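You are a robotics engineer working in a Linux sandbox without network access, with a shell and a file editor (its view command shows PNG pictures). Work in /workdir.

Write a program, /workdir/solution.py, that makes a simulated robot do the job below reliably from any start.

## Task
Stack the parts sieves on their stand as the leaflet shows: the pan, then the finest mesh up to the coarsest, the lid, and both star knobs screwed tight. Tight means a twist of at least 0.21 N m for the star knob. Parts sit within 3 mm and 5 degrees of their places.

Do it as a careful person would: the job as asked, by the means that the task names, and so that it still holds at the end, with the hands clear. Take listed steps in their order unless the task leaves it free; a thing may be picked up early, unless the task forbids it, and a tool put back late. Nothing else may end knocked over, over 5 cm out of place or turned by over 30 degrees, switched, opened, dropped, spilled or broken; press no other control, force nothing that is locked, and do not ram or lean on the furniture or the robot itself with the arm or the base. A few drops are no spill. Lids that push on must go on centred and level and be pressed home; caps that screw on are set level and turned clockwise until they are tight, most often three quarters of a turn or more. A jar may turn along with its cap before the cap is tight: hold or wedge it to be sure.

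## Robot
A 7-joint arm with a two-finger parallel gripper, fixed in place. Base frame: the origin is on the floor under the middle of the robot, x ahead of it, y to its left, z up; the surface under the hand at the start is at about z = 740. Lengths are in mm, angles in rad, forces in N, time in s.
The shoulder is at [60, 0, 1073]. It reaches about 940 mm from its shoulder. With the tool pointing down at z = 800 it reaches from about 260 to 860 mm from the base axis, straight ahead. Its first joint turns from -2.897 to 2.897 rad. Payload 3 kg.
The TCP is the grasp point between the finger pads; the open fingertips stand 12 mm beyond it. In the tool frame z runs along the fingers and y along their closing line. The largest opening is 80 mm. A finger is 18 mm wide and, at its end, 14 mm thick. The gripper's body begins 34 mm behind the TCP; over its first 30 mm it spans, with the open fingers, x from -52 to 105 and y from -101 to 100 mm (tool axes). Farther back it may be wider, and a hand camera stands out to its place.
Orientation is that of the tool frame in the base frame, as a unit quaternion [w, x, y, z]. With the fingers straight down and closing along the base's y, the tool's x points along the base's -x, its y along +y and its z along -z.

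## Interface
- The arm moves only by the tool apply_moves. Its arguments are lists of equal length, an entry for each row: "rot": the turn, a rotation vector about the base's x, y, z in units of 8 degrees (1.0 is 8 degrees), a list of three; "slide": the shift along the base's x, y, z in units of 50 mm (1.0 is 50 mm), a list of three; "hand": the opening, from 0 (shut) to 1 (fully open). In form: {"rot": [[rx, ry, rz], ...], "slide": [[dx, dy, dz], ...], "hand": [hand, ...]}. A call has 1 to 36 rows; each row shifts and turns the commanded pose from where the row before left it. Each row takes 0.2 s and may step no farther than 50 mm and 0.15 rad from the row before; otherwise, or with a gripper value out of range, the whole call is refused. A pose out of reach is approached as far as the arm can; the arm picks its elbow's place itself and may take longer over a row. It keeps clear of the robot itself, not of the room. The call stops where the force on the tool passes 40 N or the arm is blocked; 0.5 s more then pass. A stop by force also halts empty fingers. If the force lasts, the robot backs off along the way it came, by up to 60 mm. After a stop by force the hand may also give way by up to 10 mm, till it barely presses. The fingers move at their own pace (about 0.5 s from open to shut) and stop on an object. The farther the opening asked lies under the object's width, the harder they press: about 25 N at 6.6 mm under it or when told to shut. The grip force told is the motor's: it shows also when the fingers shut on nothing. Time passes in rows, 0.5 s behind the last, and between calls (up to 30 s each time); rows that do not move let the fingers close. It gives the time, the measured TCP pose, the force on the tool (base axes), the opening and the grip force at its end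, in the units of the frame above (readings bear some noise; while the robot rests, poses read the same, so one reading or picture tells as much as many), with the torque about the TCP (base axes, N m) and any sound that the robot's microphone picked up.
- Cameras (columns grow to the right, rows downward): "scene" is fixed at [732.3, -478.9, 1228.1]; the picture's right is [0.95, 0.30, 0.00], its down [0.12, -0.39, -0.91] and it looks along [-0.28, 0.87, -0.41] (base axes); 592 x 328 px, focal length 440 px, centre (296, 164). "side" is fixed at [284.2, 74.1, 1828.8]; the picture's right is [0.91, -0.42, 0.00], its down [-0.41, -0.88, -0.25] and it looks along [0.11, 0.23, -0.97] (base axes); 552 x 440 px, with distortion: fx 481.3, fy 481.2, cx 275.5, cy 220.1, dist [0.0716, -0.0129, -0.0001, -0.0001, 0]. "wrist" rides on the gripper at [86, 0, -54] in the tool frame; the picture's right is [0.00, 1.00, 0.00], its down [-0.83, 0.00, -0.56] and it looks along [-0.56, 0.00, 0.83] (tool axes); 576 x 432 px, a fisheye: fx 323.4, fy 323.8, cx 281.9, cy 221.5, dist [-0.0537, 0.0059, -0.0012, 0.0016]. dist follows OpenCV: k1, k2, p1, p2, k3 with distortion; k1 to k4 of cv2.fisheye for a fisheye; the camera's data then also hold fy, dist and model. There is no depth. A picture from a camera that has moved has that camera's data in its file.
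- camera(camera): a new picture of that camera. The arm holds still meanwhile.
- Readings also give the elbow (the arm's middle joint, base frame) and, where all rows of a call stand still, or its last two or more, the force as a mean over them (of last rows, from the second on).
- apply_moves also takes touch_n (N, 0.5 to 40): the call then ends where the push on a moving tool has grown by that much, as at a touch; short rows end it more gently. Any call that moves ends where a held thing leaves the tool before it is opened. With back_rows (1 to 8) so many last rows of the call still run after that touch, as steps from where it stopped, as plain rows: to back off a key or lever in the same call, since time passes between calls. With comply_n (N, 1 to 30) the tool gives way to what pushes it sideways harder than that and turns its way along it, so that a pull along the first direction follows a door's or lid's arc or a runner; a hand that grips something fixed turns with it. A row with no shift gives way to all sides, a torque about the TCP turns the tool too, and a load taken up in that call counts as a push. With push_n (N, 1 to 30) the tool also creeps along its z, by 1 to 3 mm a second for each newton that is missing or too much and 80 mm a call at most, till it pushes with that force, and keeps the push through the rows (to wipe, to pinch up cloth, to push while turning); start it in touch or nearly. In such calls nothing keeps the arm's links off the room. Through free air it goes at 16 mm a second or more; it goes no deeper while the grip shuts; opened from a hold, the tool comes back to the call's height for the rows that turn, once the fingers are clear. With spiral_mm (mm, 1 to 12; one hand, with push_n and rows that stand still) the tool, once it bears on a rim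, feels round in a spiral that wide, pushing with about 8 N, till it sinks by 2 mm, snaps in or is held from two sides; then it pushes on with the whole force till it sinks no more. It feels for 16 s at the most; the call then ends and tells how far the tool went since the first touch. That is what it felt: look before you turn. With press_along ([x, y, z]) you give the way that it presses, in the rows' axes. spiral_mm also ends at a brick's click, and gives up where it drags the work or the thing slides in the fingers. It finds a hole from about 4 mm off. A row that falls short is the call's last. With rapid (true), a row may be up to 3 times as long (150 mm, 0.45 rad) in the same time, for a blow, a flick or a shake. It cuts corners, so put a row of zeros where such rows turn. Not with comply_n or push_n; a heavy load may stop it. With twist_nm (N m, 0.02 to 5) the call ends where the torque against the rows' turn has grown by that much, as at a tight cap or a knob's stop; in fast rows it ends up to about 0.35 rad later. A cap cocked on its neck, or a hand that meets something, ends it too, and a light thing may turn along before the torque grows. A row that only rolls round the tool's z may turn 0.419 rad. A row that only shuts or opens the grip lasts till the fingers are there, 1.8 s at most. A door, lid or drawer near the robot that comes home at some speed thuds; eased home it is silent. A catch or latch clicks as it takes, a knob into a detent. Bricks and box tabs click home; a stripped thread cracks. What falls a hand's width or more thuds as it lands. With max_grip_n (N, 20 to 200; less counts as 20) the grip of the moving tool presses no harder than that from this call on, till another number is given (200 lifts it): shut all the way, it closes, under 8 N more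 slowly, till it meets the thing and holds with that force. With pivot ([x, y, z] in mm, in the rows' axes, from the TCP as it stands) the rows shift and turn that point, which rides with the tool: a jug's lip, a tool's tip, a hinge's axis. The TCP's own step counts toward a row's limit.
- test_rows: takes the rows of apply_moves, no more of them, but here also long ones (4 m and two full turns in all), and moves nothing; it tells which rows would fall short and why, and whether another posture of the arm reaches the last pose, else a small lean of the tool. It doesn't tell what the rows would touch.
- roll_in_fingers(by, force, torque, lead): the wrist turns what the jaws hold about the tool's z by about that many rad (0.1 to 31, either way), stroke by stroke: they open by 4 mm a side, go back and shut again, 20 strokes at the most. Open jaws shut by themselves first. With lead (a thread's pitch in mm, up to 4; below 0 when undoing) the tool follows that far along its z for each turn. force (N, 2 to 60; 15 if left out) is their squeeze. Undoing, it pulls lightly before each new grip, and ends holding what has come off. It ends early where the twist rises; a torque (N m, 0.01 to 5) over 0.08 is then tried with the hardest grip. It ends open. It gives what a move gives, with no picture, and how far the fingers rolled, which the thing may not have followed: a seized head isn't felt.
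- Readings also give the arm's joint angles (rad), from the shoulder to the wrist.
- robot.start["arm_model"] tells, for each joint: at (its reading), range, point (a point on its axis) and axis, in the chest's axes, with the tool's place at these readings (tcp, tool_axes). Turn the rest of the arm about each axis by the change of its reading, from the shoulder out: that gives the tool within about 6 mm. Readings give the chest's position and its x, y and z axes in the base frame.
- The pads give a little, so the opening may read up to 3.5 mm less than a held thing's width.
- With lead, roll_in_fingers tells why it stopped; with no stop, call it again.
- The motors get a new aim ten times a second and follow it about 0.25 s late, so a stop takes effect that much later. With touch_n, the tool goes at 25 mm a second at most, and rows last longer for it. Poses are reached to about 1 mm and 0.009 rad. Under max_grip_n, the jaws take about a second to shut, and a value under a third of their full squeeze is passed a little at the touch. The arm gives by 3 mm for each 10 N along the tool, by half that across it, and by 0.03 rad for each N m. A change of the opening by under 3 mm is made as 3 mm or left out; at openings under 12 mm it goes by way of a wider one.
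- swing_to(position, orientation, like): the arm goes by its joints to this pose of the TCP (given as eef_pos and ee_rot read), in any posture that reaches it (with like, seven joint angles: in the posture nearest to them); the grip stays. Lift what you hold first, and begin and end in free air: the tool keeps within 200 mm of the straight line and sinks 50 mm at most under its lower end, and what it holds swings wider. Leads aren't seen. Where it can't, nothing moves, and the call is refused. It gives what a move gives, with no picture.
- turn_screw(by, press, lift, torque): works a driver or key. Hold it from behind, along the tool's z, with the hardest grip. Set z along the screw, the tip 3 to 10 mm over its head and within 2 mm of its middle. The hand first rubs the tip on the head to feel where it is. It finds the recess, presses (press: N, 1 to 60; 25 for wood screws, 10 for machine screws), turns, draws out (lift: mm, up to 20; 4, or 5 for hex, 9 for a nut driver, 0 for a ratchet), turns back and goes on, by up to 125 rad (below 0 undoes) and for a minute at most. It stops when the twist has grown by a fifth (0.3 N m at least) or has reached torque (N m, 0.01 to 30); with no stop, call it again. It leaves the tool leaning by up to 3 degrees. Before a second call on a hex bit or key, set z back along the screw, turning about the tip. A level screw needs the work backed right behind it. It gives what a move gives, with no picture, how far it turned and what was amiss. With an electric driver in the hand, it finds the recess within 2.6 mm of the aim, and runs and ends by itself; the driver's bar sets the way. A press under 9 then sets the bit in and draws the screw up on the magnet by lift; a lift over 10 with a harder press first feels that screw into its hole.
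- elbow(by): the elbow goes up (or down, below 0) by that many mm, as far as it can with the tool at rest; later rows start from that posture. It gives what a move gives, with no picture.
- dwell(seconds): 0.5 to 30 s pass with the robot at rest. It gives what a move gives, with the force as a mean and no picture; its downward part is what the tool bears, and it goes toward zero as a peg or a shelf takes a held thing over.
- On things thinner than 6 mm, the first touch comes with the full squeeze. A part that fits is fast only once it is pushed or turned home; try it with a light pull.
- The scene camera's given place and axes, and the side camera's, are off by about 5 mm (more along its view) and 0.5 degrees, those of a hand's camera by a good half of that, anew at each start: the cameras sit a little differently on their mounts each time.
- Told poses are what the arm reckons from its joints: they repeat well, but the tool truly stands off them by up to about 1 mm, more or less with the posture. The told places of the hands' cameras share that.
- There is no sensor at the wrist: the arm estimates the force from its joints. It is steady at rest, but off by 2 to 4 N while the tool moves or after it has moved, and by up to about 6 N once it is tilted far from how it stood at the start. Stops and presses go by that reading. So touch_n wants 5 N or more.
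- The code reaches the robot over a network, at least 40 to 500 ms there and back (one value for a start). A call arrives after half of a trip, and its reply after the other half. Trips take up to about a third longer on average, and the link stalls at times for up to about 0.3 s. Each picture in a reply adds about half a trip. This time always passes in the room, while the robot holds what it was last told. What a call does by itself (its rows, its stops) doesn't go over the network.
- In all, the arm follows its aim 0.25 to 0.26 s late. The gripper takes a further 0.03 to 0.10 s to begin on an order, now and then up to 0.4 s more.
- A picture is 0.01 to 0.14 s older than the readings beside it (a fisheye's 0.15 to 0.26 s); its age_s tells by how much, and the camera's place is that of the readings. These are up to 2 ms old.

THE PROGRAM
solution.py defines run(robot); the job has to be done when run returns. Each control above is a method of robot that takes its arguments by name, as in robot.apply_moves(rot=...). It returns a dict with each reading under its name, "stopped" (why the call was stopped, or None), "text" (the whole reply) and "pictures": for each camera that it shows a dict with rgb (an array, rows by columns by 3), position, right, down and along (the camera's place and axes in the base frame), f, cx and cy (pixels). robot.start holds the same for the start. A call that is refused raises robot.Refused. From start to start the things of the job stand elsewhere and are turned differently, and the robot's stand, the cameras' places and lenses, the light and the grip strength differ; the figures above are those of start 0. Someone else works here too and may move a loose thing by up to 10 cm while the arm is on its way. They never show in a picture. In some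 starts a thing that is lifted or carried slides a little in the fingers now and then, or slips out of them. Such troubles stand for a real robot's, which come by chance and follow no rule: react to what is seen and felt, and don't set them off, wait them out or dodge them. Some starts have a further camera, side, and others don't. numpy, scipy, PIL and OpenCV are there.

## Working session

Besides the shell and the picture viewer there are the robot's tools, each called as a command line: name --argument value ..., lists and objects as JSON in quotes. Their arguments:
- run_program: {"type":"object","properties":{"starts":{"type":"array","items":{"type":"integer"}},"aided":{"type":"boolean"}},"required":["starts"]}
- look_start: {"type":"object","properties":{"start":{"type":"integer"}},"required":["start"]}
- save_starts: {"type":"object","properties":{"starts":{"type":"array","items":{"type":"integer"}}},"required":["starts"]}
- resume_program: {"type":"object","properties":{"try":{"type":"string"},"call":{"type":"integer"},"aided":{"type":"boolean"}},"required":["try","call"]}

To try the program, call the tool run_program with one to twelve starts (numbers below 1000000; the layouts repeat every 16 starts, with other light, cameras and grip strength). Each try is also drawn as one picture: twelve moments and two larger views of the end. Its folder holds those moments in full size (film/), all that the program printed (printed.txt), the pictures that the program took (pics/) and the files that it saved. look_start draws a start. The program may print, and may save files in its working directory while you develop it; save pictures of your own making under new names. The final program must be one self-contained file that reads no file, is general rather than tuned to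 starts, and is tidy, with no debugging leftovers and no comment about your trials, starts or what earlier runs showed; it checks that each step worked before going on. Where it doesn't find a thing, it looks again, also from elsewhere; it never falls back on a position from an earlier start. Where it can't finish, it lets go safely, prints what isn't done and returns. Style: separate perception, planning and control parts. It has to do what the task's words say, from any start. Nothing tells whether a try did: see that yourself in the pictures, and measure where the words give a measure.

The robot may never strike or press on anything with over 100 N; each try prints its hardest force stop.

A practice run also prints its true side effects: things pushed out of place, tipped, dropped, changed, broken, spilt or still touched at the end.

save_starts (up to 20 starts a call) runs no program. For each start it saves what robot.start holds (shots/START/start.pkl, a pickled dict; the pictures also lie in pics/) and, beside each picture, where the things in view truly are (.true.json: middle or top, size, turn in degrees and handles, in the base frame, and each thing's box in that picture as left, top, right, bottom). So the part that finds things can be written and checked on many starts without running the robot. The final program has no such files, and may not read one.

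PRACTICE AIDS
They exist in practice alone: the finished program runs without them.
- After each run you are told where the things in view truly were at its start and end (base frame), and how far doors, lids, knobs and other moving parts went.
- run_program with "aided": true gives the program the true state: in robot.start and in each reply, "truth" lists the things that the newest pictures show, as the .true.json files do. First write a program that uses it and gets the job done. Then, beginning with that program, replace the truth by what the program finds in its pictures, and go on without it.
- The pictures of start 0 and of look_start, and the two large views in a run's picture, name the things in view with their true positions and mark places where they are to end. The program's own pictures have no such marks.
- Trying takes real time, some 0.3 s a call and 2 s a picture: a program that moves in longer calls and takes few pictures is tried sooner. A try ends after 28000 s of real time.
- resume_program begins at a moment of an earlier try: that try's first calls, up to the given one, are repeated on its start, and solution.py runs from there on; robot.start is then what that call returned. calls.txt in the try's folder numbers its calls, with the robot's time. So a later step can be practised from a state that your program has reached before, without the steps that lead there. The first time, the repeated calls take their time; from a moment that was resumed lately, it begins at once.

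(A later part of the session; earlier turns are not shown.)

```bash
cd /workdir; ls; wc -l src/*.py; cat src/a_geometry.py
```

```text
dev
pics
runs
shots
solution.py
src
start0
tmp
  228 src/a_geometry.py
  356 src/b_perception.py
  271 src/c_planning.py
   98 src/d_control.py
  356 src/e_job.py
 1309 total
"""Stack the pan and the sieves on their stand, put the lid on and screw both star knobs tight.

Perception fits models of the parts to the wrist camera's pictures, planning chooses grasps and routes
that keep the hand clear, and control moves the arm. The job at the end checks every step before the next.
Lengths are in mm and angles in rad; poses are 4 x 4 matrices in the base frame.
"""
import itertools
from collections import namedtuple

import cv2
import numpy as np
from numpy import radians
from numpy.linalg import inv, norm
from scipy import ndimage
from scipy.spatial.transform import Rotation

# ======================================================================================================
# Geometry: poses, and the shapes of the parts and the hand
# ======================================================================================================

TABLE = 740.0
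SHOULDER = np.array([60.0, 0.0, 1073.0])
UP = np.array([0.0, 0.0, 1.0])


def frame(position=(0, 0, 0), rotvec=(0, 0, 0)):
    pose = np.eye(4)
    pose[:3, :3] = Rotation.from_rotvec(rotvec).as_matrix()
    pose[:3, 3] = position
    return pose


def upright(position, yaw=0.0):
    return frame(position, yaw * UP)


def place(pose, points):
    return np.asarray(points, float) @ pose[:3, :3].T + pose[:3, 3]


def nudged(pose, shift=(0, 0, 0), rotvec=(0, 0, 0), about=None):
    """The pose turned about a point (its own origin by default) and shifted, both in base axes."""
    about = pose[:3, 3] if about is None else np.asarray(about, float)
    return frame(about + shift, rotvec) @ frame(-about) @ pose


def turn_between(first, second):
    """The rotation vector, in base axes, that takes one pose's axes to the other's."""
    return Rotation.from_matrix(second[:3, :3] @ first[:3, :3].T).as_rotvec()


def swing(start, end):
    """The smallest rotation vector that takes one direction to another."""
    axis = np.cross(start, end)
    return axis / (norm(axis) + 1e-12) * np.arctan2(norm(axis), np.dot(start, end))


def tilt(pose):
    return np.arccos(np.clip(pose[2, 2], -1, 1))


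def heading(vector):
    return np.arctan2(vector[1], vector[0])


def level(angle):
    return np.array([np.cos(angle), np.sin(angle), 0.0])


def wrap(angle, period=2 * np.pi):
    return (angle + period / 2) % period - period / 2


def steps(low, high, spacing, least=2):
    return np.linspace(low, high, max(least, int(np.ceil((high - low) / spacing)) + 1))


class Solid:
    """A cylinder (size: its radius) or a box (size: two half sides) along z, with bores given as (x, radius)."""

    def __init__(self, colour, size, low, high, at=(0, 0), bores=()):
        self.colour, self.low, self.high = colour, low, high
        self.round = np.isscalar(size)
        self.half = np.ones(2) * size
        self.at = np.array(at, float)
        self.bores = [(self.at + (x, 0), radius) for x, radius in bores]

    def hit(self, origin, rays):
        """How far each unit ray runs before it meets the solid; infinite where it misses."""
        def slab(axis, low, high):
            ends = (np.array([[low], [high]]) - origin[axis]) / (rays[:, axis] + 1e-12)
            return ends.min(0), ends.max(0)

        def tube(centre, radius):
            start, flat = origin[:2] - centre, (rays[:, :2] ** 2).sum(1) + 1e-12
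            middle = -rays[:, :2] @ start / flat
            square = middle ** 2 - (start @ start - radius ** 2) / flat
            half = np.where(square > 0, np.sqrt(np.abs(square)), -np.inf)
            return middle - half, middle + half

        spans = [slab(2, self.low, self.high)]
        if self.round:
            spans.append(tube(self.at, self.half[0]))
        else:
            spans += [slab(i, self.at[i] - self.half[i], self.at[i] + self.half[i]) for i in (0, 1)]
        enter, leave = np.max([s[0] for s in spans], 0), np.min([s[1] for s in spans], 0)
        for bore in self.bores:
            first, last = tube(*bore)
            enter = np.where((first < enter) & (enter < last), last, enter)
        return np.where((enter > 0) & (enter < leave), enter, np.inf)

    def distance(self, points):
        """How far the points are from the solid; below zero inside it."""
        x, y, z = np.moveaxis(points - (*self.at, 0), -1, 0)
        if self.round:
            across = np.hypot(x, y) - self.half[0]
        else:
            across = np.maximum(np.abs(x) - self.half[0], np.abs(y) - self.half[1])
        for centre, radius in self.bores:
            across = np.maximum(across, radius - norm(points[..., :2] - centre, axis=-1))
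        return np.maximum(across, np.maximum(self.low - z, z - self.high))

    def corners(self):
        return self.at + self.half * np.array([(1, 1), (-1, 1), (-1, -1), (1, -1)])

    def section(self, spacing):
        """Points round the cross-section, with their tangents, as rows of x, y, dx, dy."""
        rows = []
        for centre, radius in self.bores + [(self.at, self.half[0])] * self.round:
            angle = steps(0, 2 * np.pi, spacing / radius, least=9)[1:]
            cos, sin = np.cos(angle), np.sin(angle)
            rows.append(np.c_[centre + radius * np.c_[cos, sin], -sin, cos])
        if not self.round:
            for start, end in zip(self.corners(), np.roll(self.corners(), 1, 0)):
                along = (end - start) / norm(end - start)
                marks = steps(0, norm(end - start), spacing, least=3)[1:-1, None]
                rows.append(np.c_[start + marks * along, np.ones_like(marks) * along])
        return np.vstack(rows)

    def edges(self, eye, spacing):
        """Points on the edges that the solid may show to an eye, and the edges' directions there."""
        ring = self.section(spacing)
        if self.round:
            to_eye = eye[:2] - self.at
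            graze = np.arccos(self.half[0] / max(norm(to_eye), self.half[0]))
            posts = [self.at + self.half[0] * level(heading(to_eye) + side)[:2] for side in (graze, -graze)]
        else:
            posts = self.corners()
        rows = [np.c_[ring[:, :2], np.full(len(ring), z), ring[:, 2:], np.zeros(len(ring))]
                for z in (self.low, self.high)]
        rows += [(*post, z, *UP) for post in posts for z in steps(self.low, self.high, spacing, least=3)[1:-1]]
        return np.hsplit(np.vstack(rows), 2)

    def surface(self, spacing):
        """Points spread over the solid's surface."""
        ring = self.section(spacing)[:, :2]
        ring = ring if self.round else np.vstack([ring, self.corners()])
        points = [np.c_[ring, np.full(len(ring), z)] for z in steps(self.low, self.high, spacing)]
        marks = [steps(middle - half, middle + half, spacing)[1:-1] for middle, half in zip(self.at, self.half)]
        faces = np.array(list(itertools.product(*marks, (self.low, self.high)))).reshape(-1, 3)
        return np.vstack(points + [faces[self.distance(faces) <= 1e-6]])


Body = namedtuple('Body', 'shape pose')


def is_round(shape):
    return all(solid.round and not solid.at.any() for solid in shape)


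def extent(shape):
    """The radius of a ball round the origin that holds the shape."""
    return max((np.hypot(norm(s.at) + norm(s.half), max(s.high, -s.low)) for s in shape), default=0)


# Each part's origin is the middle of its foot, and z is up when it sits as it should.
RING_RADIUS, RING_HEIGHT, SPIGOT = 56.0, 39.0, 7.0
ROD_OFFSET, ROD_HEIGHT = 77.0, 169.5
PAN_SEAT = 13.7
THREAD_PITCH = 1.25
THREAD_START, THREAD_END = 1.2, 8.5  # how far below the rod's tip a knob's foot is, set on it and screwed home


def ring_shape(colour):
    return (Solid(colour, RING_RADIUS, 7.5, 38.2, bores=[(0, 51.8)]),
            Solid(colour, 51.0, 0, SPIGOT),
            Solid('mesh', 52.0, SPIGOT, SPIGOT + 4))


LID = (Solid('blue', 51.0, 0, SPIGOT),
       Solid('blue', RING_RADIUS, 7.5, 10.0),
       Solid('blue', (92.0, 11.8), 10.0, 18.3, bores=[(ROD_OFFSET, 4.5), (-ROD_OFFSET, 4.5)]),
       Solid('blue', 10.8, 18.3, 39.0),
       Solid('blue', 12.3, 39.0, 42.0))
KNOB = (Solid('yellow', 8.0, 0, 17.7, bores=[(0, 4.0)]),
        Solid('dark', 13.4, 6.2, 17.6, bores=[(0, 8.0)]),
        *(Solid('dark', 3.5, 6.2, 17.6, at=11.4 * level(lobe)[:2]) for lobe in np.arange(6) * np.pi / 3))
STAND = (Solid('dark', (99.1, 69.2), 0, 11.5),
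         Solid('dark', 57.6, 11.5, 20.0, bores=[(0, 52.9)]),
         *(Solid('mirror', 3.7, 11.5, ROD_HEIGHT - 13, at=(x, 0)) for x in (ROD_OFFSET, -ROD_OFFSET)),
         *(Solid('pale', 3.7, ROD_HEIGHT - 13, ROD_HEIGHT - 1, at=(x, 0)) for x in (ROD_OFFSET, -ROD_OFFSET)))
HEAP = (Solid(None, 100.0, 0, ROD_HEIGHT + 45),)  # the room that a part fallen on the stand may take up
LEAFLET = (Solid('pale', (210.0, 1.5), 0, 298.0),)
LEAFLET_LEAN = frame(rotvec=(radians(-28), 0, 0))

# A thing's shape; the colours and radii of the patches that give it away, and their height;
# the turns to try on it; and its width where the fingers take it.
Kind = namedtuple('Kind', 'shape patches height yaws width')
HALF_TURN = radians([0, 30, 60, 90, 120, 150])
RINGS = {'pan': 'pale', 'fine sieve': 'yellow', 'medium sieve': 'green', 'coarse sieve': 'red'}
KNOBS = ('first knob', 'second knob')
PARTS = (*RINGS, 'lid', *KNOBS)
KINDS = {'stand': Kind(STAND, [('dark', 90)], 12, HALF_TURN, None),
         'lid': Kind(LID, [('blue', 60)], 15, HALF_TURN, 22.0),
         **{name: Kind(ring_shape(colour), [(colour, RING_RADIUS)], 25, [0], 4.0) for name, colour in RINGS.items()},
         **{name: Kind(KNOB, [('yellow', 8), ('dark', 14)], 14, radians([0, 20, 40]), 28.0) for name in KNOBS}}


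def hand_shape(gap):
    """The hand in the tool frame, with its fingers that far apart."""
    fingers = [solid for side in (1, -1) for solid in (
        Solid(None, (9.5, 7.0), -12, 12, at=(0, side * (gap / 2 + 7))),
        Solid(None, (11.0, 9.0), -22, -8, at=(0, side * (gap / 2 + 14))),
        Solid(None, (12.0, 11.0), -34, -18, at=(0, side * (gap / 2 + 19))))]
    return (*fingers,
            Solid(None, (33.0, 101.0), -100, -34),
            Solid(None, (78.5, 22.0), -100, -34, at=(26.5, 0)),
            Solid(None, 58.0, -290, -100))
```

```bash
cd /workdir; cat src/b_perception.py
```

```text
# ======================================================================================================
# Perception: colours, edges, model fits and the search for parts
# ======================================================================================================

TABLE_RGB = np.array([1.42, 1.0, 0.73])
SHADES = {'red': [(0.69, 0.14), (0.58, 0.20)],  # shares of red and blue, in white light
          'green': [(0.25, 0.26)],
          'yellow': [(0.54, 0.07), (0.49, 0.13)],
          'blue': [(0.19, 0.51), (0.25, 0.43)],
          'orange': [(0.63, 0.10)],
          'table': [(0.45, 0.23)],
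          'pale': [(0.345, 0.325)]}
LAYER = {name: 3 + index for index, name in enumerate([*SHADES, 'dark', 'mesh', 'mirror', 'background'])}
HIDDEN = -1

# How far a fit may move a thing: along the base's x, y, z, then about its own x, y, z.
RESTING = np.array([50, 50, 0, 0, 0, 0.5])
FREE = np.array([30, 30, 30, 0.4, 0.4, 0.4])
IN_HAND = np.array([8, 8, 8, 0.15, 0.15, 0.15])
MOUNT = np.array([4, 4, 4, 0.008, 0.008, 0.008])

# How far from the model each round of a fit looks for edges.
WIDE, NEAR, FINE = (24, 12, 6, 3, 1), (8, 4, 2, 1), (2, 1, 1)

# The support that a fit needs to be worth a closer look, and to be acted on.
LIKELY, SURE = 0.4, 0.55

Edges = namedtuple('Edges', 'view points normals targets found coloured')
Fit = namedtuple('Fit', 'pose support count')
Spot = namedtuple('Spot', 'score place')


def colour_layers(rgb):
    """The picture balanced on the table's colour, followed by how much each pixel belongs to each colour."""
    rgb = rgb.astype(np.float32) + 3
    red, blue = np.log(rgb[..., 0] / rgb[..., 1]), np.log(rgb[..., 2] / rgb[..., 1])
    brown = (np.abs(red - 0.35) < 0.2) & (np.abs(blue + 0.32) < 0.22)
    rgb *= TABLE_RGB / np.median(rgb[brown], 0) if brown.mean() > 0.02 else 1 / np.median(rgb)
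    smooth = cv2.GaussianBlur(rgb, (0, 0), 0.8)
    shares = smooth / smooth.sum(2, keepdims=True)
    likeness = np.dstack([sum(np.exp(-((shares - (r, 1 - r - b, b)) ** 2).sum(2) / 0.005) for r, b in shades)
                          for shades in SHADES.values()])
    members = likeness / (likeness.sum(2, keepdims=True) + 1e-3)
    grey, paleness = members[..., -1], np.clip(0.4 + np.log(smooth[..., 1]), 0, 1)
    greys = grey * paleness, grey * (1 - paleness)
    return np.dstack([rgb, members[..., :-1], *greys, np.zeros_like(rgb)]).astype(np.float32)


class View:
    """A picture of the wrist camera, with the camera's pose and the hand that hides part of it."""

    def __init__(self, picture, hand, mount):
        self.layers = colour_layers(picture['rgb'])
        self.size = np.array(picture['rgb'].shape[1::-1])
        self.focal = np.array([picture['f'], picture['fy']])
        self.centre = np.array([picture['cx'], picture['cy']])
        self.bend = np.array([*picture['dist'][::-1], 1.0])
        self.pose = hand.pose @ mount
        self.hand = hand
        self.image_circle = cv2.erode(np.uint8(picture['rgb'].max(2) > 0) | self.middle(), np.ones((9, 9)))

    def middle(self):
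        return cv2.circle(np.zeros(self.size[::-1], np.uint8), np.int32(self.centre), int(self.size[0] / 2), 1, -1)

    @property
    def eye(self):
        return self.pose[:3, 3]

    def project(self, points):
        local = (points - self.eye) @ self.pose[:3, :3]
        across = np.hypot(local[..., 0], local[..., 1]) + 1e-9
        angle = np.minimum(np.arctan2(across, local[..., 2]), 1.5)
        scale = angle * np.polyval(self.bend, angle ** 2) / across
        return self.centre + self.focal * local[..., :2] * scale[..., None]

    def rays(self, pixels):
        flat = (pixels - self.centre) / self.focal
        bent = angle = norm(flat, axis=-1, keepdims=True) + 1e-9
        for _ in range(6):
            angle = bent / np.polyval(self.bend, angle ** 2)
        return np.concatenate([flat / bent * np.sin(angle), np.cos(angle)], -1) @ self.pose[:3, :3].T

    def shows(self, pixels):
        column, row = np.moveaxis(np.clip(pixels, 0, self.size - 1).astype(int), -1, 0)
        return ((pixels > 4) & (pixels < self.size - 5)).all(-1) & (self.image_circle[row, column] > 0)

    def sample(self, pixels):
        pixels = np.clip(pixels, 0, self.size - 1.001)
        column, row = np.moveaxis(pixels.astype(int), -1, 0)
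        right, down = np.moveaxis(np.float32(pixels % 1), -1, 0)[..., None]
        upper = self.layers[row, column] * (1 - right) + self.layers[row, column + 1] * right
        lower = self.layers[row + 1, column] * (1 - right) + self.layers[row + 1, column + 1] * right
        return upper * (1 - down) + lower * down

    def colour_at(self, points, colour, known):
        """How much of a colour shows at each point, and whether neither the hand nor a known thing accounts for it."""
        stride = 4
        grid = np.stack(np.meshgrid(*(np.arange(stride / 2, size, stride) for size in self.size)), -1)
        depth, layer = cast([self.hand, *known], self.eye, self.rays(grid.reshape(-1, 2)))
        depth = ndimage.minimum_filter(np.where(layer == LAYER[colour], 0, depth).reshape(grid.shape[:2]), 3)
        pixels = self.project(points)
        column, row = np.clip(pixels.round(), 0, self.size - 1).astype(int).T
        clear = self.shows(pixels) & (depth[row // stride, column // stride] > norm(points - self.eye, axis=1))
        return self.layers[row, column, LAYER[colour]], clear


def cast(bodies, eye, rays):
    """The distance and the colour layer of what each ray meets first."""
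    depth, layer = np.full(len(rays), np.inf), np.full(len(rays), LAYER['background'])
    for shape, pose in bodies:
        origin, local = place(inv(pose), eye), rays @ pose[:3, :3]
        if not (norm(np.cross(local, origin), axis=1) < extent(shape)).any():
            continue
        for solid in shape:
            length = solid.hit(origin, local)
            nearer = length < depth
            depth[nearer], layer[nearer] = length[nearer], LAYER.get(solid.colour, HIDDEN)
    return depth, layer


def visible_edges(view, group, others):
    """Points on the edges that a group of bodies shows: with their directions and the colours on either side."""
    points, tangents = [], []
    for shape, pose in group:
        eye = place(inv(pose), view.eye)
        for solid in (solid for solid in shape if solid.colour != 'mesh'):
            spacing = 6 * norm(eye - (*solid.at, solid.high)) / view.focal[0]
            local, directions = solid.edges(eye, spacing)
            points.append(place(pose, local))
            tangents.append(directions @ pose[:3, :3].T)
    points, tangents = np.vstack(points), np.vstack(tangents)
    distance = norm(points - view.eye, axis=1)
    rays = (points - view.eye) / distance[:, None]
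    sideways = np.cross(tangents, rays)
    keep = view.shows(view.project(points)) & (norm(sideways, axis=1) > 0.25)
    points, tangents, distance, rays, sideways = (a[keep] for a in (points, tangents, distance, rays, sideways))
    offset = 1.2 / view.focal[0]
    sideways *= offset / norm(sideways, axis=1, keepdims=True)
    depth, layer = cast([*group, *others, view.hand], view.eye, np.vstack([rays - sideways, rays, rays + sideways]))
    depth, (before, _, after) = np.minimum(depth, 1e4).reshape(3, -1), layer.reshape(3, -1)
    creased = np.abs(depth[0] + depth[2] - 2 * distance) > offset * distance
    keep = (depth[1] > distance - 1) & (before != HIDDEN) & (after != HIDDEN) & (creased | (before != after))
    return points[keep], tangents[keep], sideways[keep], before[keep], after[keep]


def match_edges(view, group, others, reach):
    """Looks across each edge of the model, at most `reach` mm to either side, for that edge in the picture."""
    points, tangents, sideways, before, after = visible_edges(view, group, others)
    pixels = view.project(points)
    normals = (view.project(points + 0.1 * tangents) - pixels)[:, ::-1] * (1, -1)
    normals *= (np.sign(((view.project(points + sideways) - pixels) * normals).sum(1)) / norm(normals, axis=1))[:, None]
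    limit = np.clip(reach * view.focal[0] / norm(points - view.eye, axis=1), 2, 60)[:, None]
    offsets = np.arange(-limit.max(initial=0) - 4, limit.max(initial=0) + 4, 0.5)
    profile = view.sample(pixels[:, None] + normals[:, None] * offsets[:, None])
    row = np.arange(len(points))

    rgb = profile[..., :3]
    contrast = norm(ndimage.gaussian_filter1d(rgb ** 2, 1.6, axis=1, order=1), axis=2) / rgb.mean((1, 2))[:, None]
    change = 7.5 * ndimage.gaussian_filter1d(profile[row, :, after] - profile[row, :, before], 3.0, axis=1, order=1)
    coloured = (before != after) & (before != LAYER['mirror']) & (after != LAYER['mirror'])
    gate = np.where(coloured[:, None], np.clip(change, 0, 0.6) / 0.6, float(reach <= 3))
    score = gate * np.sqrt(contrast) * (np.abs(offsets) <= limit) * (1 - 0.3 * (offsets / limit) ** 2)
    best = np.clip(score.argmax(1), 3, len(offsets) - 4)
    found = (gate[row, best] > 0.3) & (contrast[row, best] > 0.03)

    best += contrast[row[:, None], best[:, None] + np.arange(-2, 3)].argmax(1) - 2
    left, peak, right = (contrast[row, best + shift] for shift in (-1, 0, 1))
    found &= coloured | (peak >= np.maximum(left, right))
    shift = offsets[best] + 0.25 * np.clip((right - left) / np.maximum(2 * peak - left - right, 1e-6), -1, 1)
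    return Edges(view, points, normals, pixels + normals * shift[:, None], found, coloured)


def misfit(edges, points):
    """By how many pixels these points miss the edges found for them."""
    return ((edges.view.project(points) - edges.targets) * edges.normals).sum(1)


def agreement(edges, points):
    """For each colour edge, whether it was found where these points put it."""
    allowed = np.maximum(1.5, edges.view.focal[0] / norm(points - edges.view.eye, axis=1))
    return (edges.found & (np.abs(misfit(edges, points)) < allowed))[edges.coloured]


def fit(group, views, freedom, others=(), reaches=NEAR, mount_freedom=np.zeros(6)):
    """Moves a group of bodies as one until its edges lie on those in the views; may adjust the cameras too.

    Gives the first body's pose, the share of the colour edges that are where they should be, and their number.
    """
    freedom = np.r_[freedom, mount_freedom]
    freedom[5] *= not all(is_round(body.shape) for body in group)
    pose, moved = group[0].pose, np.zeros(12)
    relative = [Body(shape, inv(pose) @ own) for shape, own in group]
    for reach in reaches:
        placed, start = [Body(shape, pose @ own) for shape, own in relative], pose
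        matches = [match_edges(view, placed, others, reach) for view in views]
        total = sum(edges.found.sum() for edges in matches)
        for softness in (0.5, 0.3, 0.2):
            stiffness, pull = np.eye(12), -moved
            for edges in matches:
                view, points = edges.view, place(pose @ inv(start), edges.points)
                errors = misfit(edges, points)
                slope = np.stack([misfit(edges, points + 0.01 * axis) - errors for axis in np.eye(3)], 1) / 0.01
                camera = [-part @ view.pose[:3, :3] for part in (slope, np.cross(points - view.eye, slope))]
                rows = np.hstack([slope, np.cross(points - pose[:3, 3], slope) @ pose[:3, :3], *camera]) * freedom
                scale = np.maximum(softness * reach * norm(slope, axis=1), 0.6)
                weights = edges.found / (1 + (errors / scale) ** 2) * 4 / np.sqrt(1 + total / 10)
                stiffness, pull = stiffness + (rows.T * weights) @ rows, pull - (rows.T * weights) @ errors
            step = np.linalg.solve(stiffness, pull)
            moved = moved + step
            shift, turn, camera_shift, camera_turn = np.split(step * freedom, 4)
            pose = frame(shift) @ pose @ frame(rotvec=turn)
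            for view in views:
                view.pose = view.pose @ frame(camera_shift, camera_turn)
    agreed = np.concatenate([agreement(edges, place(pose @ inv(start), edges.points)) for edges in matches])
    return Fit(pose, agreed.sum() / (len(agreed) + 15), len(agreed))


def colour_spots(views, colour, radius, centre, span, known):
    """The places at the height of `centre` where the views show an unexplained patch of this colour and size."""
    cell = radius / 4
    marks = np.arange(-span, span, cell)
    grid = np.stack(np.meshgrid(centre[0] + marks, centre[1] + marks, centre[2:]), -1)[:, :, 0]
    within = norm(grid[..., :2] - SHOULDER[:2], axis=-1) < 1000
    amount, weight = np.zeros((2, *within.shape))
    for view in views:
        share, clear = view.colour_at(grid[within], colour, known)
        amount[within] += clear * share
        weight[within] += clear
    off_centre = norm(np.mgrid[-7:8, -7:8], axis=0) * cell / radius
    inside, around = off_centre < 1.1, np.abs(off_centre - 1.5) < 0.25
    kernel = inside / inside.sum() - around / around.sum()
    score = ndimage.gaussian_filter(cv2.filter2D(amount / (weight + 0.2), -1, kernel), 0.8)
    peaks = (score == ndimage.maximum_filter(score, 7)) & (score > 0.04)
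    return list(map(Spot, score[peaks], grid[peaks]))


def likely_spots(kind, views, known, centre, span, rises=(0,)):
    """Places near `centre`, or that much above it, where the thing may be. The likeliest come first."""
    found = [spot for (colour, radius), rise in itertools.product(kind.patches, rises)
             for spot in colour_spots(views, colour, radius, centre + rise * UP, span, known)]
    return sorted(found, key=lambda spot: -spot.score)


def spots_on_table(kind, views, known):
    return likely_spots(kind, views, known, SHOULDER * (1, 1, 0) + (TABLE + kind.height) * UP, 1000)


def best_of(fits):
    return max(fits, key=lambda found: found.support, default=Fit(None, 0, 0))


def track(group, views, freedom, others):
    """Fits a group that should be about where it was."""
    return best_of(fit(group, views, freedom, others, reaches) for reaches in (NEAR, WIDE))


def reaches_for(kind):
    return WIDE if extent(kind.shape) > 2 * WIDE[0] else NEAR


def search_table(kind, views, known):
    """Looks for a thing that stands upright on the table."""
    return best_of(fit([Body(kind.shape, upright(spot.place - kind.height * UP, yaw))], views, RESTING, known, reaches_for(kind))
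                   for spot in spots_on_table(kind, views, known)[:2 + 2 * len(kind.patches)] for yaw in kind.yaws)


def search_tumbled(kind, near, views, known):
    """Looks for a thing that lies any way up near a place."""
    spots = likely_spots(kind, views, known, near, 80, steps(-40, 40, extent(kind.shape) / 4))
    middle = next((spot.place for spot in spots if spot.place[2] > TABLE), near)
    tilts = [(0, 0, 0), (np.pi, 0, 0)]
    tilts += [angle * level(side) for angle in radians([30, 60, 90, 135]) for side in radians(np.arange(0, 360, 45))]
    poses = [frame(middle, rotvec) @ upright(-kind.height * UP, yaw) for rotvec in tilts for yaw in kind.yaws[::2]]
    for keep, some_views in ((8, views[-1:]), (3, views), (1, views)):
        fits = [fit([Body(kind.shape, pose)], some_views, FREE, known, reaches_for(kind)) for pose in poses]
        poses = [found.pose for found in sorted(fits, key=lambda found: -found.support)[:keep]]
    return best_of(fits)


def search_leaflet(stand, views, known):
    """Looks for the leaflet, which leans away from the robot somewhere behind the stand."""
    feet = [stand @ frame((aside, behind, 0)) for aside in (-120, -40, 40, 120) for behind in (150, 230)]
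    found = best_of(fit([Body((), foot), Body(LEAFLET, foot @ LEAFLET_LEAN)], views, RESTING * 2, known, (60, 40, *WIDE))
                    for foot in feet)
    return found._replace(pose=found.pose @ LEAFLET_LEAN)


class World:
    """What is known of the things on the table. The stand's y axis points away from the robot."""

    def __init__(self):
        self.poses = {}
        self.stacked = []
        self.first_places = []

    def body(self, name):
        return Body(LEAFLET if name == 'leaflet' else KINDS[name].shape, self.poses[name])

    def bodies(self, *without):
        return [self.body(name) for name in self.poses if name not in without]

    def loose(self):
        return [name for name in PARTS if name not in self.stacked]

    def move_stand(self, pose):
        """Notes the stand's pose. What is stacked on it goes along."""
        if pose[:3, 1] @ (pose[:3, 3] - SHOULDER) < 0:
            pose = pose @ frame(rotvec=np.pi * UP)
        for name in self.stacked:
            self.poses[name] = pose @ inv(self.poses['stand']) @ self.poses[name]
        self.poses['stand'] = pose

    def see_stand(self, views):
        """Updates the stand from views that show it, and tells whether they do."""
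        stack, others = [self.body(name) for name in ('stand', *self.stacked)], self.bodies('stand', *self.stacked)
        found = track(stack, views, RESTING, others)
        if found.support < SURE:
            shifts = [distance * level(side) for distance in (45, 90) for side in radians(np.arange(0, 360, 45))]
            found = best_of(fit([Body(shape, nudged(pose, shift)) for shape, pose in stack], views, RESTING, others, (40, *WIDE))
                            for shift in shifts)
        note('stand', found)
        if found.support > SURE:
            self.move_stand(found.pose)
        return found.support > SURE

    def see_part(self, name, views, needed=SURE):
        """Updates a part from views that show it at its last place or on the table, and tells whether they do."""
        kind, known = KINDS[name], self.bodies(name)
        found = track([self.body(name)], views, FREE, known) if name in self.poses else Fit(None, 0, 0)
        if found.support < needed:
            found = search_table(kind, views, known)
        elif tilt(found.pose) < 0.12 and abs(found.pose[2, 3] - TABLE) < 6:
            standing = upright((*found.pose[:2, 3], TABLE), heading(found.pose[:3, 0]))
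            standing = fit([Body(kind.shape, standing)], views, RESTING, known)
            found = standing if standing.support > found.support - 0.1 else found
        note('see', name, found)
        if found.support > needed:
            self.poses[name] = found.pose
        return found.support > needed

    def see_tumbled(self, name, spot, views):
        """Looks for a lost part near a place, and tells whether the views show it."""
        found = search_tumbled(KINDS[name], spot, views, self.bodies(name))
        note('tumbled', name, spot, len(views), found)
        if found.support > SURE:
            self.poses[name] = found.pose
            self.see_part(name, views)
        return found.support > SURE

    def spots_for(self, name, views):
        """Where a lost part may lie, on the table or on the stand. The likeliest places come first."""
        kind, known = KINDS[name], self.bodies(name)
        raised = likely_spots(kind, views, known, self.poses['stand'][:3, 3] + kind.height * UP, 120, steps(30, 175, 30))
        return sorted(spots_on_table(kind, views, known) + raised, key=lambda spot: -spot.score)
```

```bash
cd /workdir; cat src/c_planning.py src/d_control.py
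```

```text
# ======================================================================================================
# Planning: reach, clearance, grasps and routes
# ======================================================================================================

FACING_DOWN = np.diag([-1.0, 1.0, -1.0, 1.0])
MIDDLE_ROLL, ROLL_SPAN = radians(45), radians(152)
STROKE = radians(300)
CAMERA_SLANT = radians(34)
MOST_LEAN = radians(62)


def bearing(point):
    return heading(point - SHOULDER)


def tool_at(position, yaw, pitch=0.0):
    """The tool pointing down with its camera looking towards `yaw`; a pitch swings the fingers that way."""
    return upright(position, yaw) @ frame(rotvec=(0, -pitch, 0)) @ FACING_DOWN


def drawn_back(tool, distance=70):
    return tool @ frame(-distance * UP)


def viewpoint(mount, target, distance, yaw, slant=CAMERA_SLANT):
    """The tool pose from which the camera has the target in the middle of its picture."""
    tool = tool_at((0, 0, 0), yaw, slant - CAMERA_SLANT)
    return nudged(tool, target - place(tool @ mount, distance * UP))


def split(tool):
    """A tool pose as the arm sees it: radius, bearing, height, roll of the wrist and two angles of lean."""
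    angle = bearing(tool[:3, 3])
    ahead = inv(upright(SHOULDER * (1, 1, 0), angle)) @ tool
    lean = swing(-UP, ahead[:3, 2])
    roll = heading(-(frame(rotvec=-lean) @ ahead)[:3, 0])
    return np.array([ahead[0, 3], angle, ahead[2, 3], MIDDLE_ROLL + wrap(roll - MIDDLE_ROLL), *lean[:2]])


def join(radius, angle, height, roll, *lean):
    return upright(SHOULDER * (1, 1, 0), angle) @ frame((radius, 0, height), (*lean, 0)) @ tool_at((0, 0, 0), roll)


def path(waypoints, pace):
    """The poses that follow the first waypoint on the way through the others, at most `pace` mm apart."""
    poses = []
    for start, end in zip(map(split, waypoints), map(split, waypoints[1:])):
        radius, angle, height, roll, *lean = end - start
        length = norm((radius, angle * max(start[0], end[0]), height))
        count = int(np.ceil(max(length / pace, (abs(angle + roll) + norm(lean)) / 0.13) - 1e-6))
        poses += [join(*values) for values in np.linspace(start, end, count + 1)[1:]]
    return poses


def wrist_of(tool):
    """The middle of the wrist, which lies behind the tool and off its axis towards the shoulder."""
    behind, axis = place(tool, -207 * UP), tool[:3, 2]
    inward = np.cross(axis, np.cross(SHOULDER - behind, axis))
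    return behind + 88 * inward / norm(inward)


def within_reach(tool):
    return 300 < norm(wrist_of(tool) - SHOULDER) < 702 and abs(split(tool)[3] - MIDDLE_ROLL) < ROLL_SPAN


def cloud(shape, pose=np.eye(4), spacing=12):
    return place(pose, np.vstack([solid.surface(spacing) for solid in shape]))


def gap_between(points, bodies):
    """How near the points come to the bodies, as far as it matters."""
    least = 100.0
    for shape, pose in bodies:
        local = place(inv(pose), points)
        local = local[norm(local, axis=1) < extent(shape) + least]
        if len(local):
            least = min(least, *(solid.distance(local).min() for solid in shape))
    return least


class Room:
    """Tells how much room the hand, with its fingers that far apart and what it holds, has among obstacles."""

    def __init__(self, obstacles, opening, load=None):
        self.obstacles = obstacles
        self.hand = cloud(hand_shape(opening))
        self.load = cloud(*load) if load else np.zeros((0, 3))

    def round_hand(self, tool):
        points, wrist = place(tool, self.hand), wrist_of(tool)
        forearm = wrist + np.outer([0, 60, 120], UP / 2 - level(bearing(wrist)))
        return min(gap_between(points, self.obstacles), gap_between(forearm, self.obstacles) - 55,
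                   4 * (points[:, 2].min() - TABLE), wrist[2] - TABLE - 60)

    def round_all(self, tool):
        return min(self.round_hand(tool), gap_between(place(tool, self.load), self.obstacles))


def lookouts(world, mount, target, turns, nearest):
    """Tool poses from which the camera has a free view of a target, the closest first."""
    for distance, turn, slant in itertools.product(nearest * np.array([1, 1.4, 1.9]), turns, radians([30, 10])):
        tool = viewpoint(mount, target, distance, bearing(target) + turn, slant)
        camera = tool @ mount
        if within_reach(tool) and cast(world.bodies(), camera[:3, 3], camera[None, :3, 2])[0][0] > distance - 25:
            yield tool


def ring_grasps():
    """Tool poses in a ring's frame that take it by its wall, each with its cost."""
    for side, pitch in itertools.product(radians(np.arange(0, 360, 15)), (0, 15, -15, 30, -30, 45, -45)):
        yield abs(pitch), tool_at(54 * level(side) + 30 * UP, side - np.pi / 2, radians(pitch))


def lid_grasps():
    """Tool poses in the lid's frame that take it by its handle, best with the camera facing the bar."""
    for yaw, pitch in itertools.product(radians(np.arange(0, 360, 15)), np.arange(-50, 51, 10)):
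        yield abs(pitch) + 8 * abs(np.cos(yaw)), tool_at((0, 0, 34 + min(abs(pitch), 40) / 10), yaw, radians(pitch))


def knob_grasps():
    """Tool poses in a knob's frame that take it across its flats or, at a pinch, across two lobes."""
    for yaw, pitch in itertools.product(np.arange(0, 360, 30), np.arange(-180, 180, 10)):
        yield abs(pitch) + yaw % 60, tool_at((0, 0, 12 + 3 * np.cos(radians(pitch))), radians(yaw), radians(pitch))


def opening_for(name):
    return KINDS[name].width + (16 if name in KNOBS else 26)


def strain(tool):
    """How far a tool pose takes the arm towards the ends of its range."""
    _, _, _, roll, _, lean = split(tool)
    return 3 * abs(roll - MIDDLE_ROLL) + max(0, norm(wrist_of(tool) - SHOULDER) - 670) / 4 + 30 * max(0, -lean - 0.5)


def grasps(world, name):
    """Tool poses that can take a part as it lies, the best first."""
    part, room = world.body(name), Room(world.bodies(name), opening_for(name))
    options = []
    for cost, grasp in knob_grasps() if name in KNOBS else lid_grasps() if name == 'lid' else ring_grasps():
        tool = part.pose @ grasp
        if -tool[2, 2] > np.cos(MOST_LEAN) and within_reach(tool):
            rises = (0, 4, 8) if name in KNOBS else (0,)
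            options += [(cost + strain(tool) + 2 * rise, nudged(tool, rise * UP)) for rise in rises]
    cramped = [(cost + extra, least, tool) for cost, tool in options for extra, least in ((0, 10), (9, 4))]
    for _, least, tool in sorted(cramped, key=lambda option: option[0]):
        way_in = (tool @ frame(-back * UP) for back in (0, 25, 50, 75))
        if all(room.round_hand(pose) > least for pose in way_in) and gap_between(place(tool, room.hand), [part]) > 0:
            yield tool


def lift_for(world, name):
    """How far to lift a part that has just been taken, for it to pass over the other loose ones."""
    tops = [cloud(*world.body(other))[:, 2].max() for other in world.loose() if other in world.poses and other != name]
    return max(20, max(tops, default=0) + 13 - cloud(*world.body(name))[:, 2].min())


def resting_poses(world, tool, grip, room):
    """Tool poses that put the held part on a vacant place on the table, as nearly upright as the hand allows."""
    def resting(angle, spot, yaw):
        pose = upright(spot, yaw) @ inv(grip)
        upwards = swing(pose[:3, 2], -UP)
        pose = nudged(pose, rotvec=upwards * min(1, angle / (norm(upwards) + 1e-9)), about=spot)
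        return nudged(pose, (TABLE - place(pose, room.load)[:, 2].min()) * UP)

    spots = sorted(world.first_places, key=lambda spot: abs(norm((spot - SHOULDER)[:2]) - 560) + norm(spot - tool[:3, 3]) / 3)
    for angle, spot in itertools.product(radians(np.arange(0, 150, 10)), spots):
        poses = [resting(angle, spot, yaw) for yaw in radians(np.arange(0, 360, 30))]
        poses = [pose for pose in poses if -pose[2, 2] > np.cos(MOST_LEAN) and within_reach(pose) and strain(pose) < 8]
        for pose in sorted(poses, key=lambda pose: norm(split(pose)[3:] - split(tool)[3:]))[:4]:
            if room.round_hand(pose) > 4 and gap_between(place(pose, room.load), room.obstacles) > 25:
                yield pose


def seat_of(world, name):
    """The pose in which a part belongs.

    A ring's lies between the stand's axis and the ring below it; a knob's is the tip of the nearest free rod.
    """
    stand, layer = world.poses['stand'], PARTS.index(name)
    if name in KNOBS:
        tips = [stand @ frame((x, 0, ROD_HEIGHT - THREAD_START)) for x in (ROD_OFFSET, -ROD_OFFSET)]
        taken = [world.poses[knob] for knob in KNOBS if knob in world.stacked and knob != name]
        free = [tip for tip in tips if all(norm((tip - knob)[:2, 3]) > ROD_OFFSET for knob in taken)]
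        return min(free, key=lambda tip: norm((tip - world.poses[name])[:2, 3]))
    seat = stand @ frame((PAN_SEAT + layer * (RING_HEIGHT - SPIGOT)) * UP)
    if name in RINGS and layer:
        seat[:2, 3] = (seat[:2, 3] + world.poses[PARTS[layer - 1]][:2, 3]) / 2
    return seat


def in_place(world, name):
    pose, seat = world.poses[name], seat_of(world, name)
    offset = (pose - seat)[:3, 3]
    note('offset', name, offset, np.degrees(tilt(pose)))
    if name in KNOBS:
        return norm(offset[:2]) < 4 and -THREAD_END - 4 < offset[2] < 3 and tilt(pose) < 0.25
    askew = name == 'lid' and abs(wrap(heading(pose[:3, 0]) - heading(seat[:3, 0]), np.pi)) > radians(3)
    return norm(offset[:2]) < 2.8 and abs(offset[2]) < 3 and tilt(pose) < radians(2.5) and not askew


def seating_poses(world, name, grip):
    """Tool poses that put the held part on its seat, in the turns that the part allows, the best first."""
    seat = seat_of(world, name)
    turns = radians((0, 180) if name == 'lid' else np.arange(0, 360, 10))
    tools = [tool for tool in (seat @ frame(rotvec=turn * UP) @ inv(grip) for turn in turns) if within_reach(tool)]
    if name in RINGS:
        return sorted(tools, key=lambda tool: place(inv(seat), tool[:3, 3])[1] + 4 * strain(tool))
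    if name in KNOBS:
        return sorted((tool for tool in tools if -tool[2, 2] > np.cos(0.4)), key=lambda tool: abs(split(tool)[3] - np.pi / 2))
    return sorted(tools, key=strain)


def lined_up(world, name, tool, grip):
    """The tool pose that puts the held part on its seat with the least turn."""
    seat = seat_of(world, name)
    turn = heading((tool @ grip)[:3, 0]) - heading(seat[:3, 0])
    if name == 'lid':
        turn -= wrap(turn, np.pi)
    return seat @ frame(rotvec=turn * UP) @ inv(grip)


def screwing_pose(knob):
    """The tool across the flats of a knob on its rod, with the wrist wound back for a long stroke."""
    wound = bearing(knob[:3, 3]) + MIDDLE_ROLL + STROKE / 2
    return tool_at(knob[:3, 3] + 15 * UP, wound - (wound - heading(knob[:3, 0])) % (np.pi / 3))


def stroke_left(tool):
    """How far the wrist can still turn clockwise."""
    return split(tool)[3] - MIDDLE_ROLL + STROKE / 2


def routes(start, goal, room, stops=()):
    """Clear ways from one tool pose to another, the shortest and lowest first, with up to two of the stops.

    They rise out of a tight place first, and come closer to things than usual only at their ends.
    """
    def at_height(tool, height):
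        return nudged(tool, (height - tool[2, 3]) * UP)

    def effort(route):
        points = np.array([tool[:3, 3] for tool in route])
        return norm(np.diff(points, axis=0), axis=1) @ (1 + (points[1:, 2] - TABLE) / 100)

    def clear(first, second):
        key = first.tobytes() + second.tobytes()
        if key not in checked:
            least = min([12, *(gap - 1 for end, gap in ends if np.allclose(end, first) or np.allclose(end, second))])
            checked[key] = all(within_reach(tool) and room.round_all(tool) > least for tool in path([first, second], 25))
        return checked[key]

    start = next((tool for tool in (nudged(start, rise * UP) for rise in range(0, 260, 15)) if room.round_all(tool) > 6), start)
    ends = [(end, room.round_all(end)) for end in (start, goal)]
    low, checked = start[2, 3], {}
    options = [] if stops else [[start, goal]]
    chains = [chain for count in (0, 1, 2) for chain in itertools.permutations(stops, count)]
    for chain, high in itertools.product(chains, max(low, goal[2, 3]) + np.array([0, 40, 80, 130, 200])):
        options.append([start, *(at_height(tool, high) for tool in (start, *chain, goal)), goal])
        if chain:
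            options.append([start, at_height(chain[0], low), *(at_height(tool, high) for tool in (*chain, goal)), goal])
    return (route for route in sorted(options, key=effort) if all(map(clear, route, route[1:])))


def stops_round_stand(world, goal, grip):
    """Copies of a tool pose that have what is held beside the stand or before it, clear of the rods."""
    middle = (goal @ grip)[:3, 3]
    spots = place(world.poses['stand'], [(x, y, 0) for x in (-210, 210) for y in (-80, 40)] + [(0, -80, 0)])
    return [nudged(goal, (spot - middle) * (1, 1, 0)) for spot in spots]


# ======================================================================================================
# Control: the arm, its fingers and its camera
# ======================================================================================================

WIDEST = 80.0
MOST_ROWS = 36
TRAVEL, SLOW, CREEP = 45.0, 15.0, 4.0  # mm a row
SPIN, TURN = 0.41, 0.14  # rad a row


class Setback(Exception):
    """A step did not work; it may on another attempt."""


class Arm:
    def __init__(self, robot):
        self.robot, self.reading = robot, robot.start
        self.aim, self.opening = self.pose, WIDEST
        self.idle_twists = [0.0]
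        picture = robot.start['pictures']['wrist']
        axes = Rotation.from_matrix(np.transpose([picture['right'], picture['down'], picture['along']]))
        self.mount = inv(self.pose) @ frame(picture['position'], axes.as_rotvec())

    @property
    def pose(self):
        return frame(self.reading['eef_pos'], Rotation.from_quat(np.roll(self.reading['ee_rot'], -1)).as_rotvec())

    @property
    def gap(self):
        return self.reading['finger_gap']

    @property
    def twist(self):
        """The torque against a clockwise turn, less what the arm has lately read with its fingers open."""
        return self.reading['moment'][2] - np.median(self.idle_twists[-15:])

    def rows(self, poses):
        pairs = list(zip([self.aim, *poses], poses))
        return dict(slide=[((end - start)[:3, 3] / 50).tolist() for start, end in pairs],
                    rot=[(turn_between(start, end) / radians(8)).tolist() for start, end in pairs],
                    hand=[self.opening / WIDEST] * len(poses))

    def take_reading(self, reply):
        """Keeps a reply's readings, and starts the next move from where the tool is if it has left its aim."""
        self.reading = reply
        if self.opening:
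            self.idle_twists.append(reply['moment'][2])
        astray = norm((self.pose - self.aim)[:3, 3]) > 1.5 or norm(turn_between(self.pose, self.aim)) > 0.016
        if astray or reply['stopped']:
            self.aim = self.pose

    def follow(self, poses, **feel):
        """Runs through the poses. Tells whether the touch or twist asked for in `feel` ended the move."""
        for first in range(0, len(poses), MOST_ROWS):
            part = poses[first:first + MOST_ROWS]
            try:
                reply = self.robot.apply_moves(**self.rows(part), **feel)
            except self.robot.Refused as refusal:
                raise Setback(f'a move was refused: {refusal}') from refusal
            self.aim = part[-1]
            self.take_reading(reply)
            if 'out of reach' in reply['text']:
                raise Setback('a pose was out of reach')
            if reply['stopped']:
                if feel and 'asked' in reply['stopped']:
                    return True
                raise Setback(reply['stopped'])
        return False

    def move(self, *waypoints, pace=TRAVEL, **feel):
        return self.follow([*path([self.aim, *waypoints], pace), waypoints[-1]], **feel)

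    def can_move(self, *waypoints):
        poses = path([self.aim, *waypoints], TRAVEL)
        poses = poses[::-1][::len(poses) // MOST_ROWS + 1][::-1]
        return not poses or 'would fall short' not in self.robot.test_rows(**self.rows(poses))

    def shift(self, offset, **options):
        return self.move(nudged(self.aim, offset), **options)

    def adjust(self, goal):
        """A short move that brings the tool's measured pose to the goal."""
        self.move(goal @ inv(self.pose) @ self.aim, pace=SLOW)

    def set_fingers(self, opening):
        self.opening = opening
        self.follow([self.aim])

    def turn(self, angle, pace, about=None, **feel):
        """Turns the tool clockwise about the vertical through its own point or another, `pace` rad a row."""
        angles = np.linspace(0, angle, int(abs(angle) / pace) + 2)[1:]
        return self.follow([nudged(self.aim, rotvec=-turned * UP, about=about) for turned in angles], **feel)

    def look(self):
        picture = self.robot.camera(camera='wrist')['pictures']['wrist']
        return View(picture, Body(hand_shape(self.gap), self.pose), self.mount)
```

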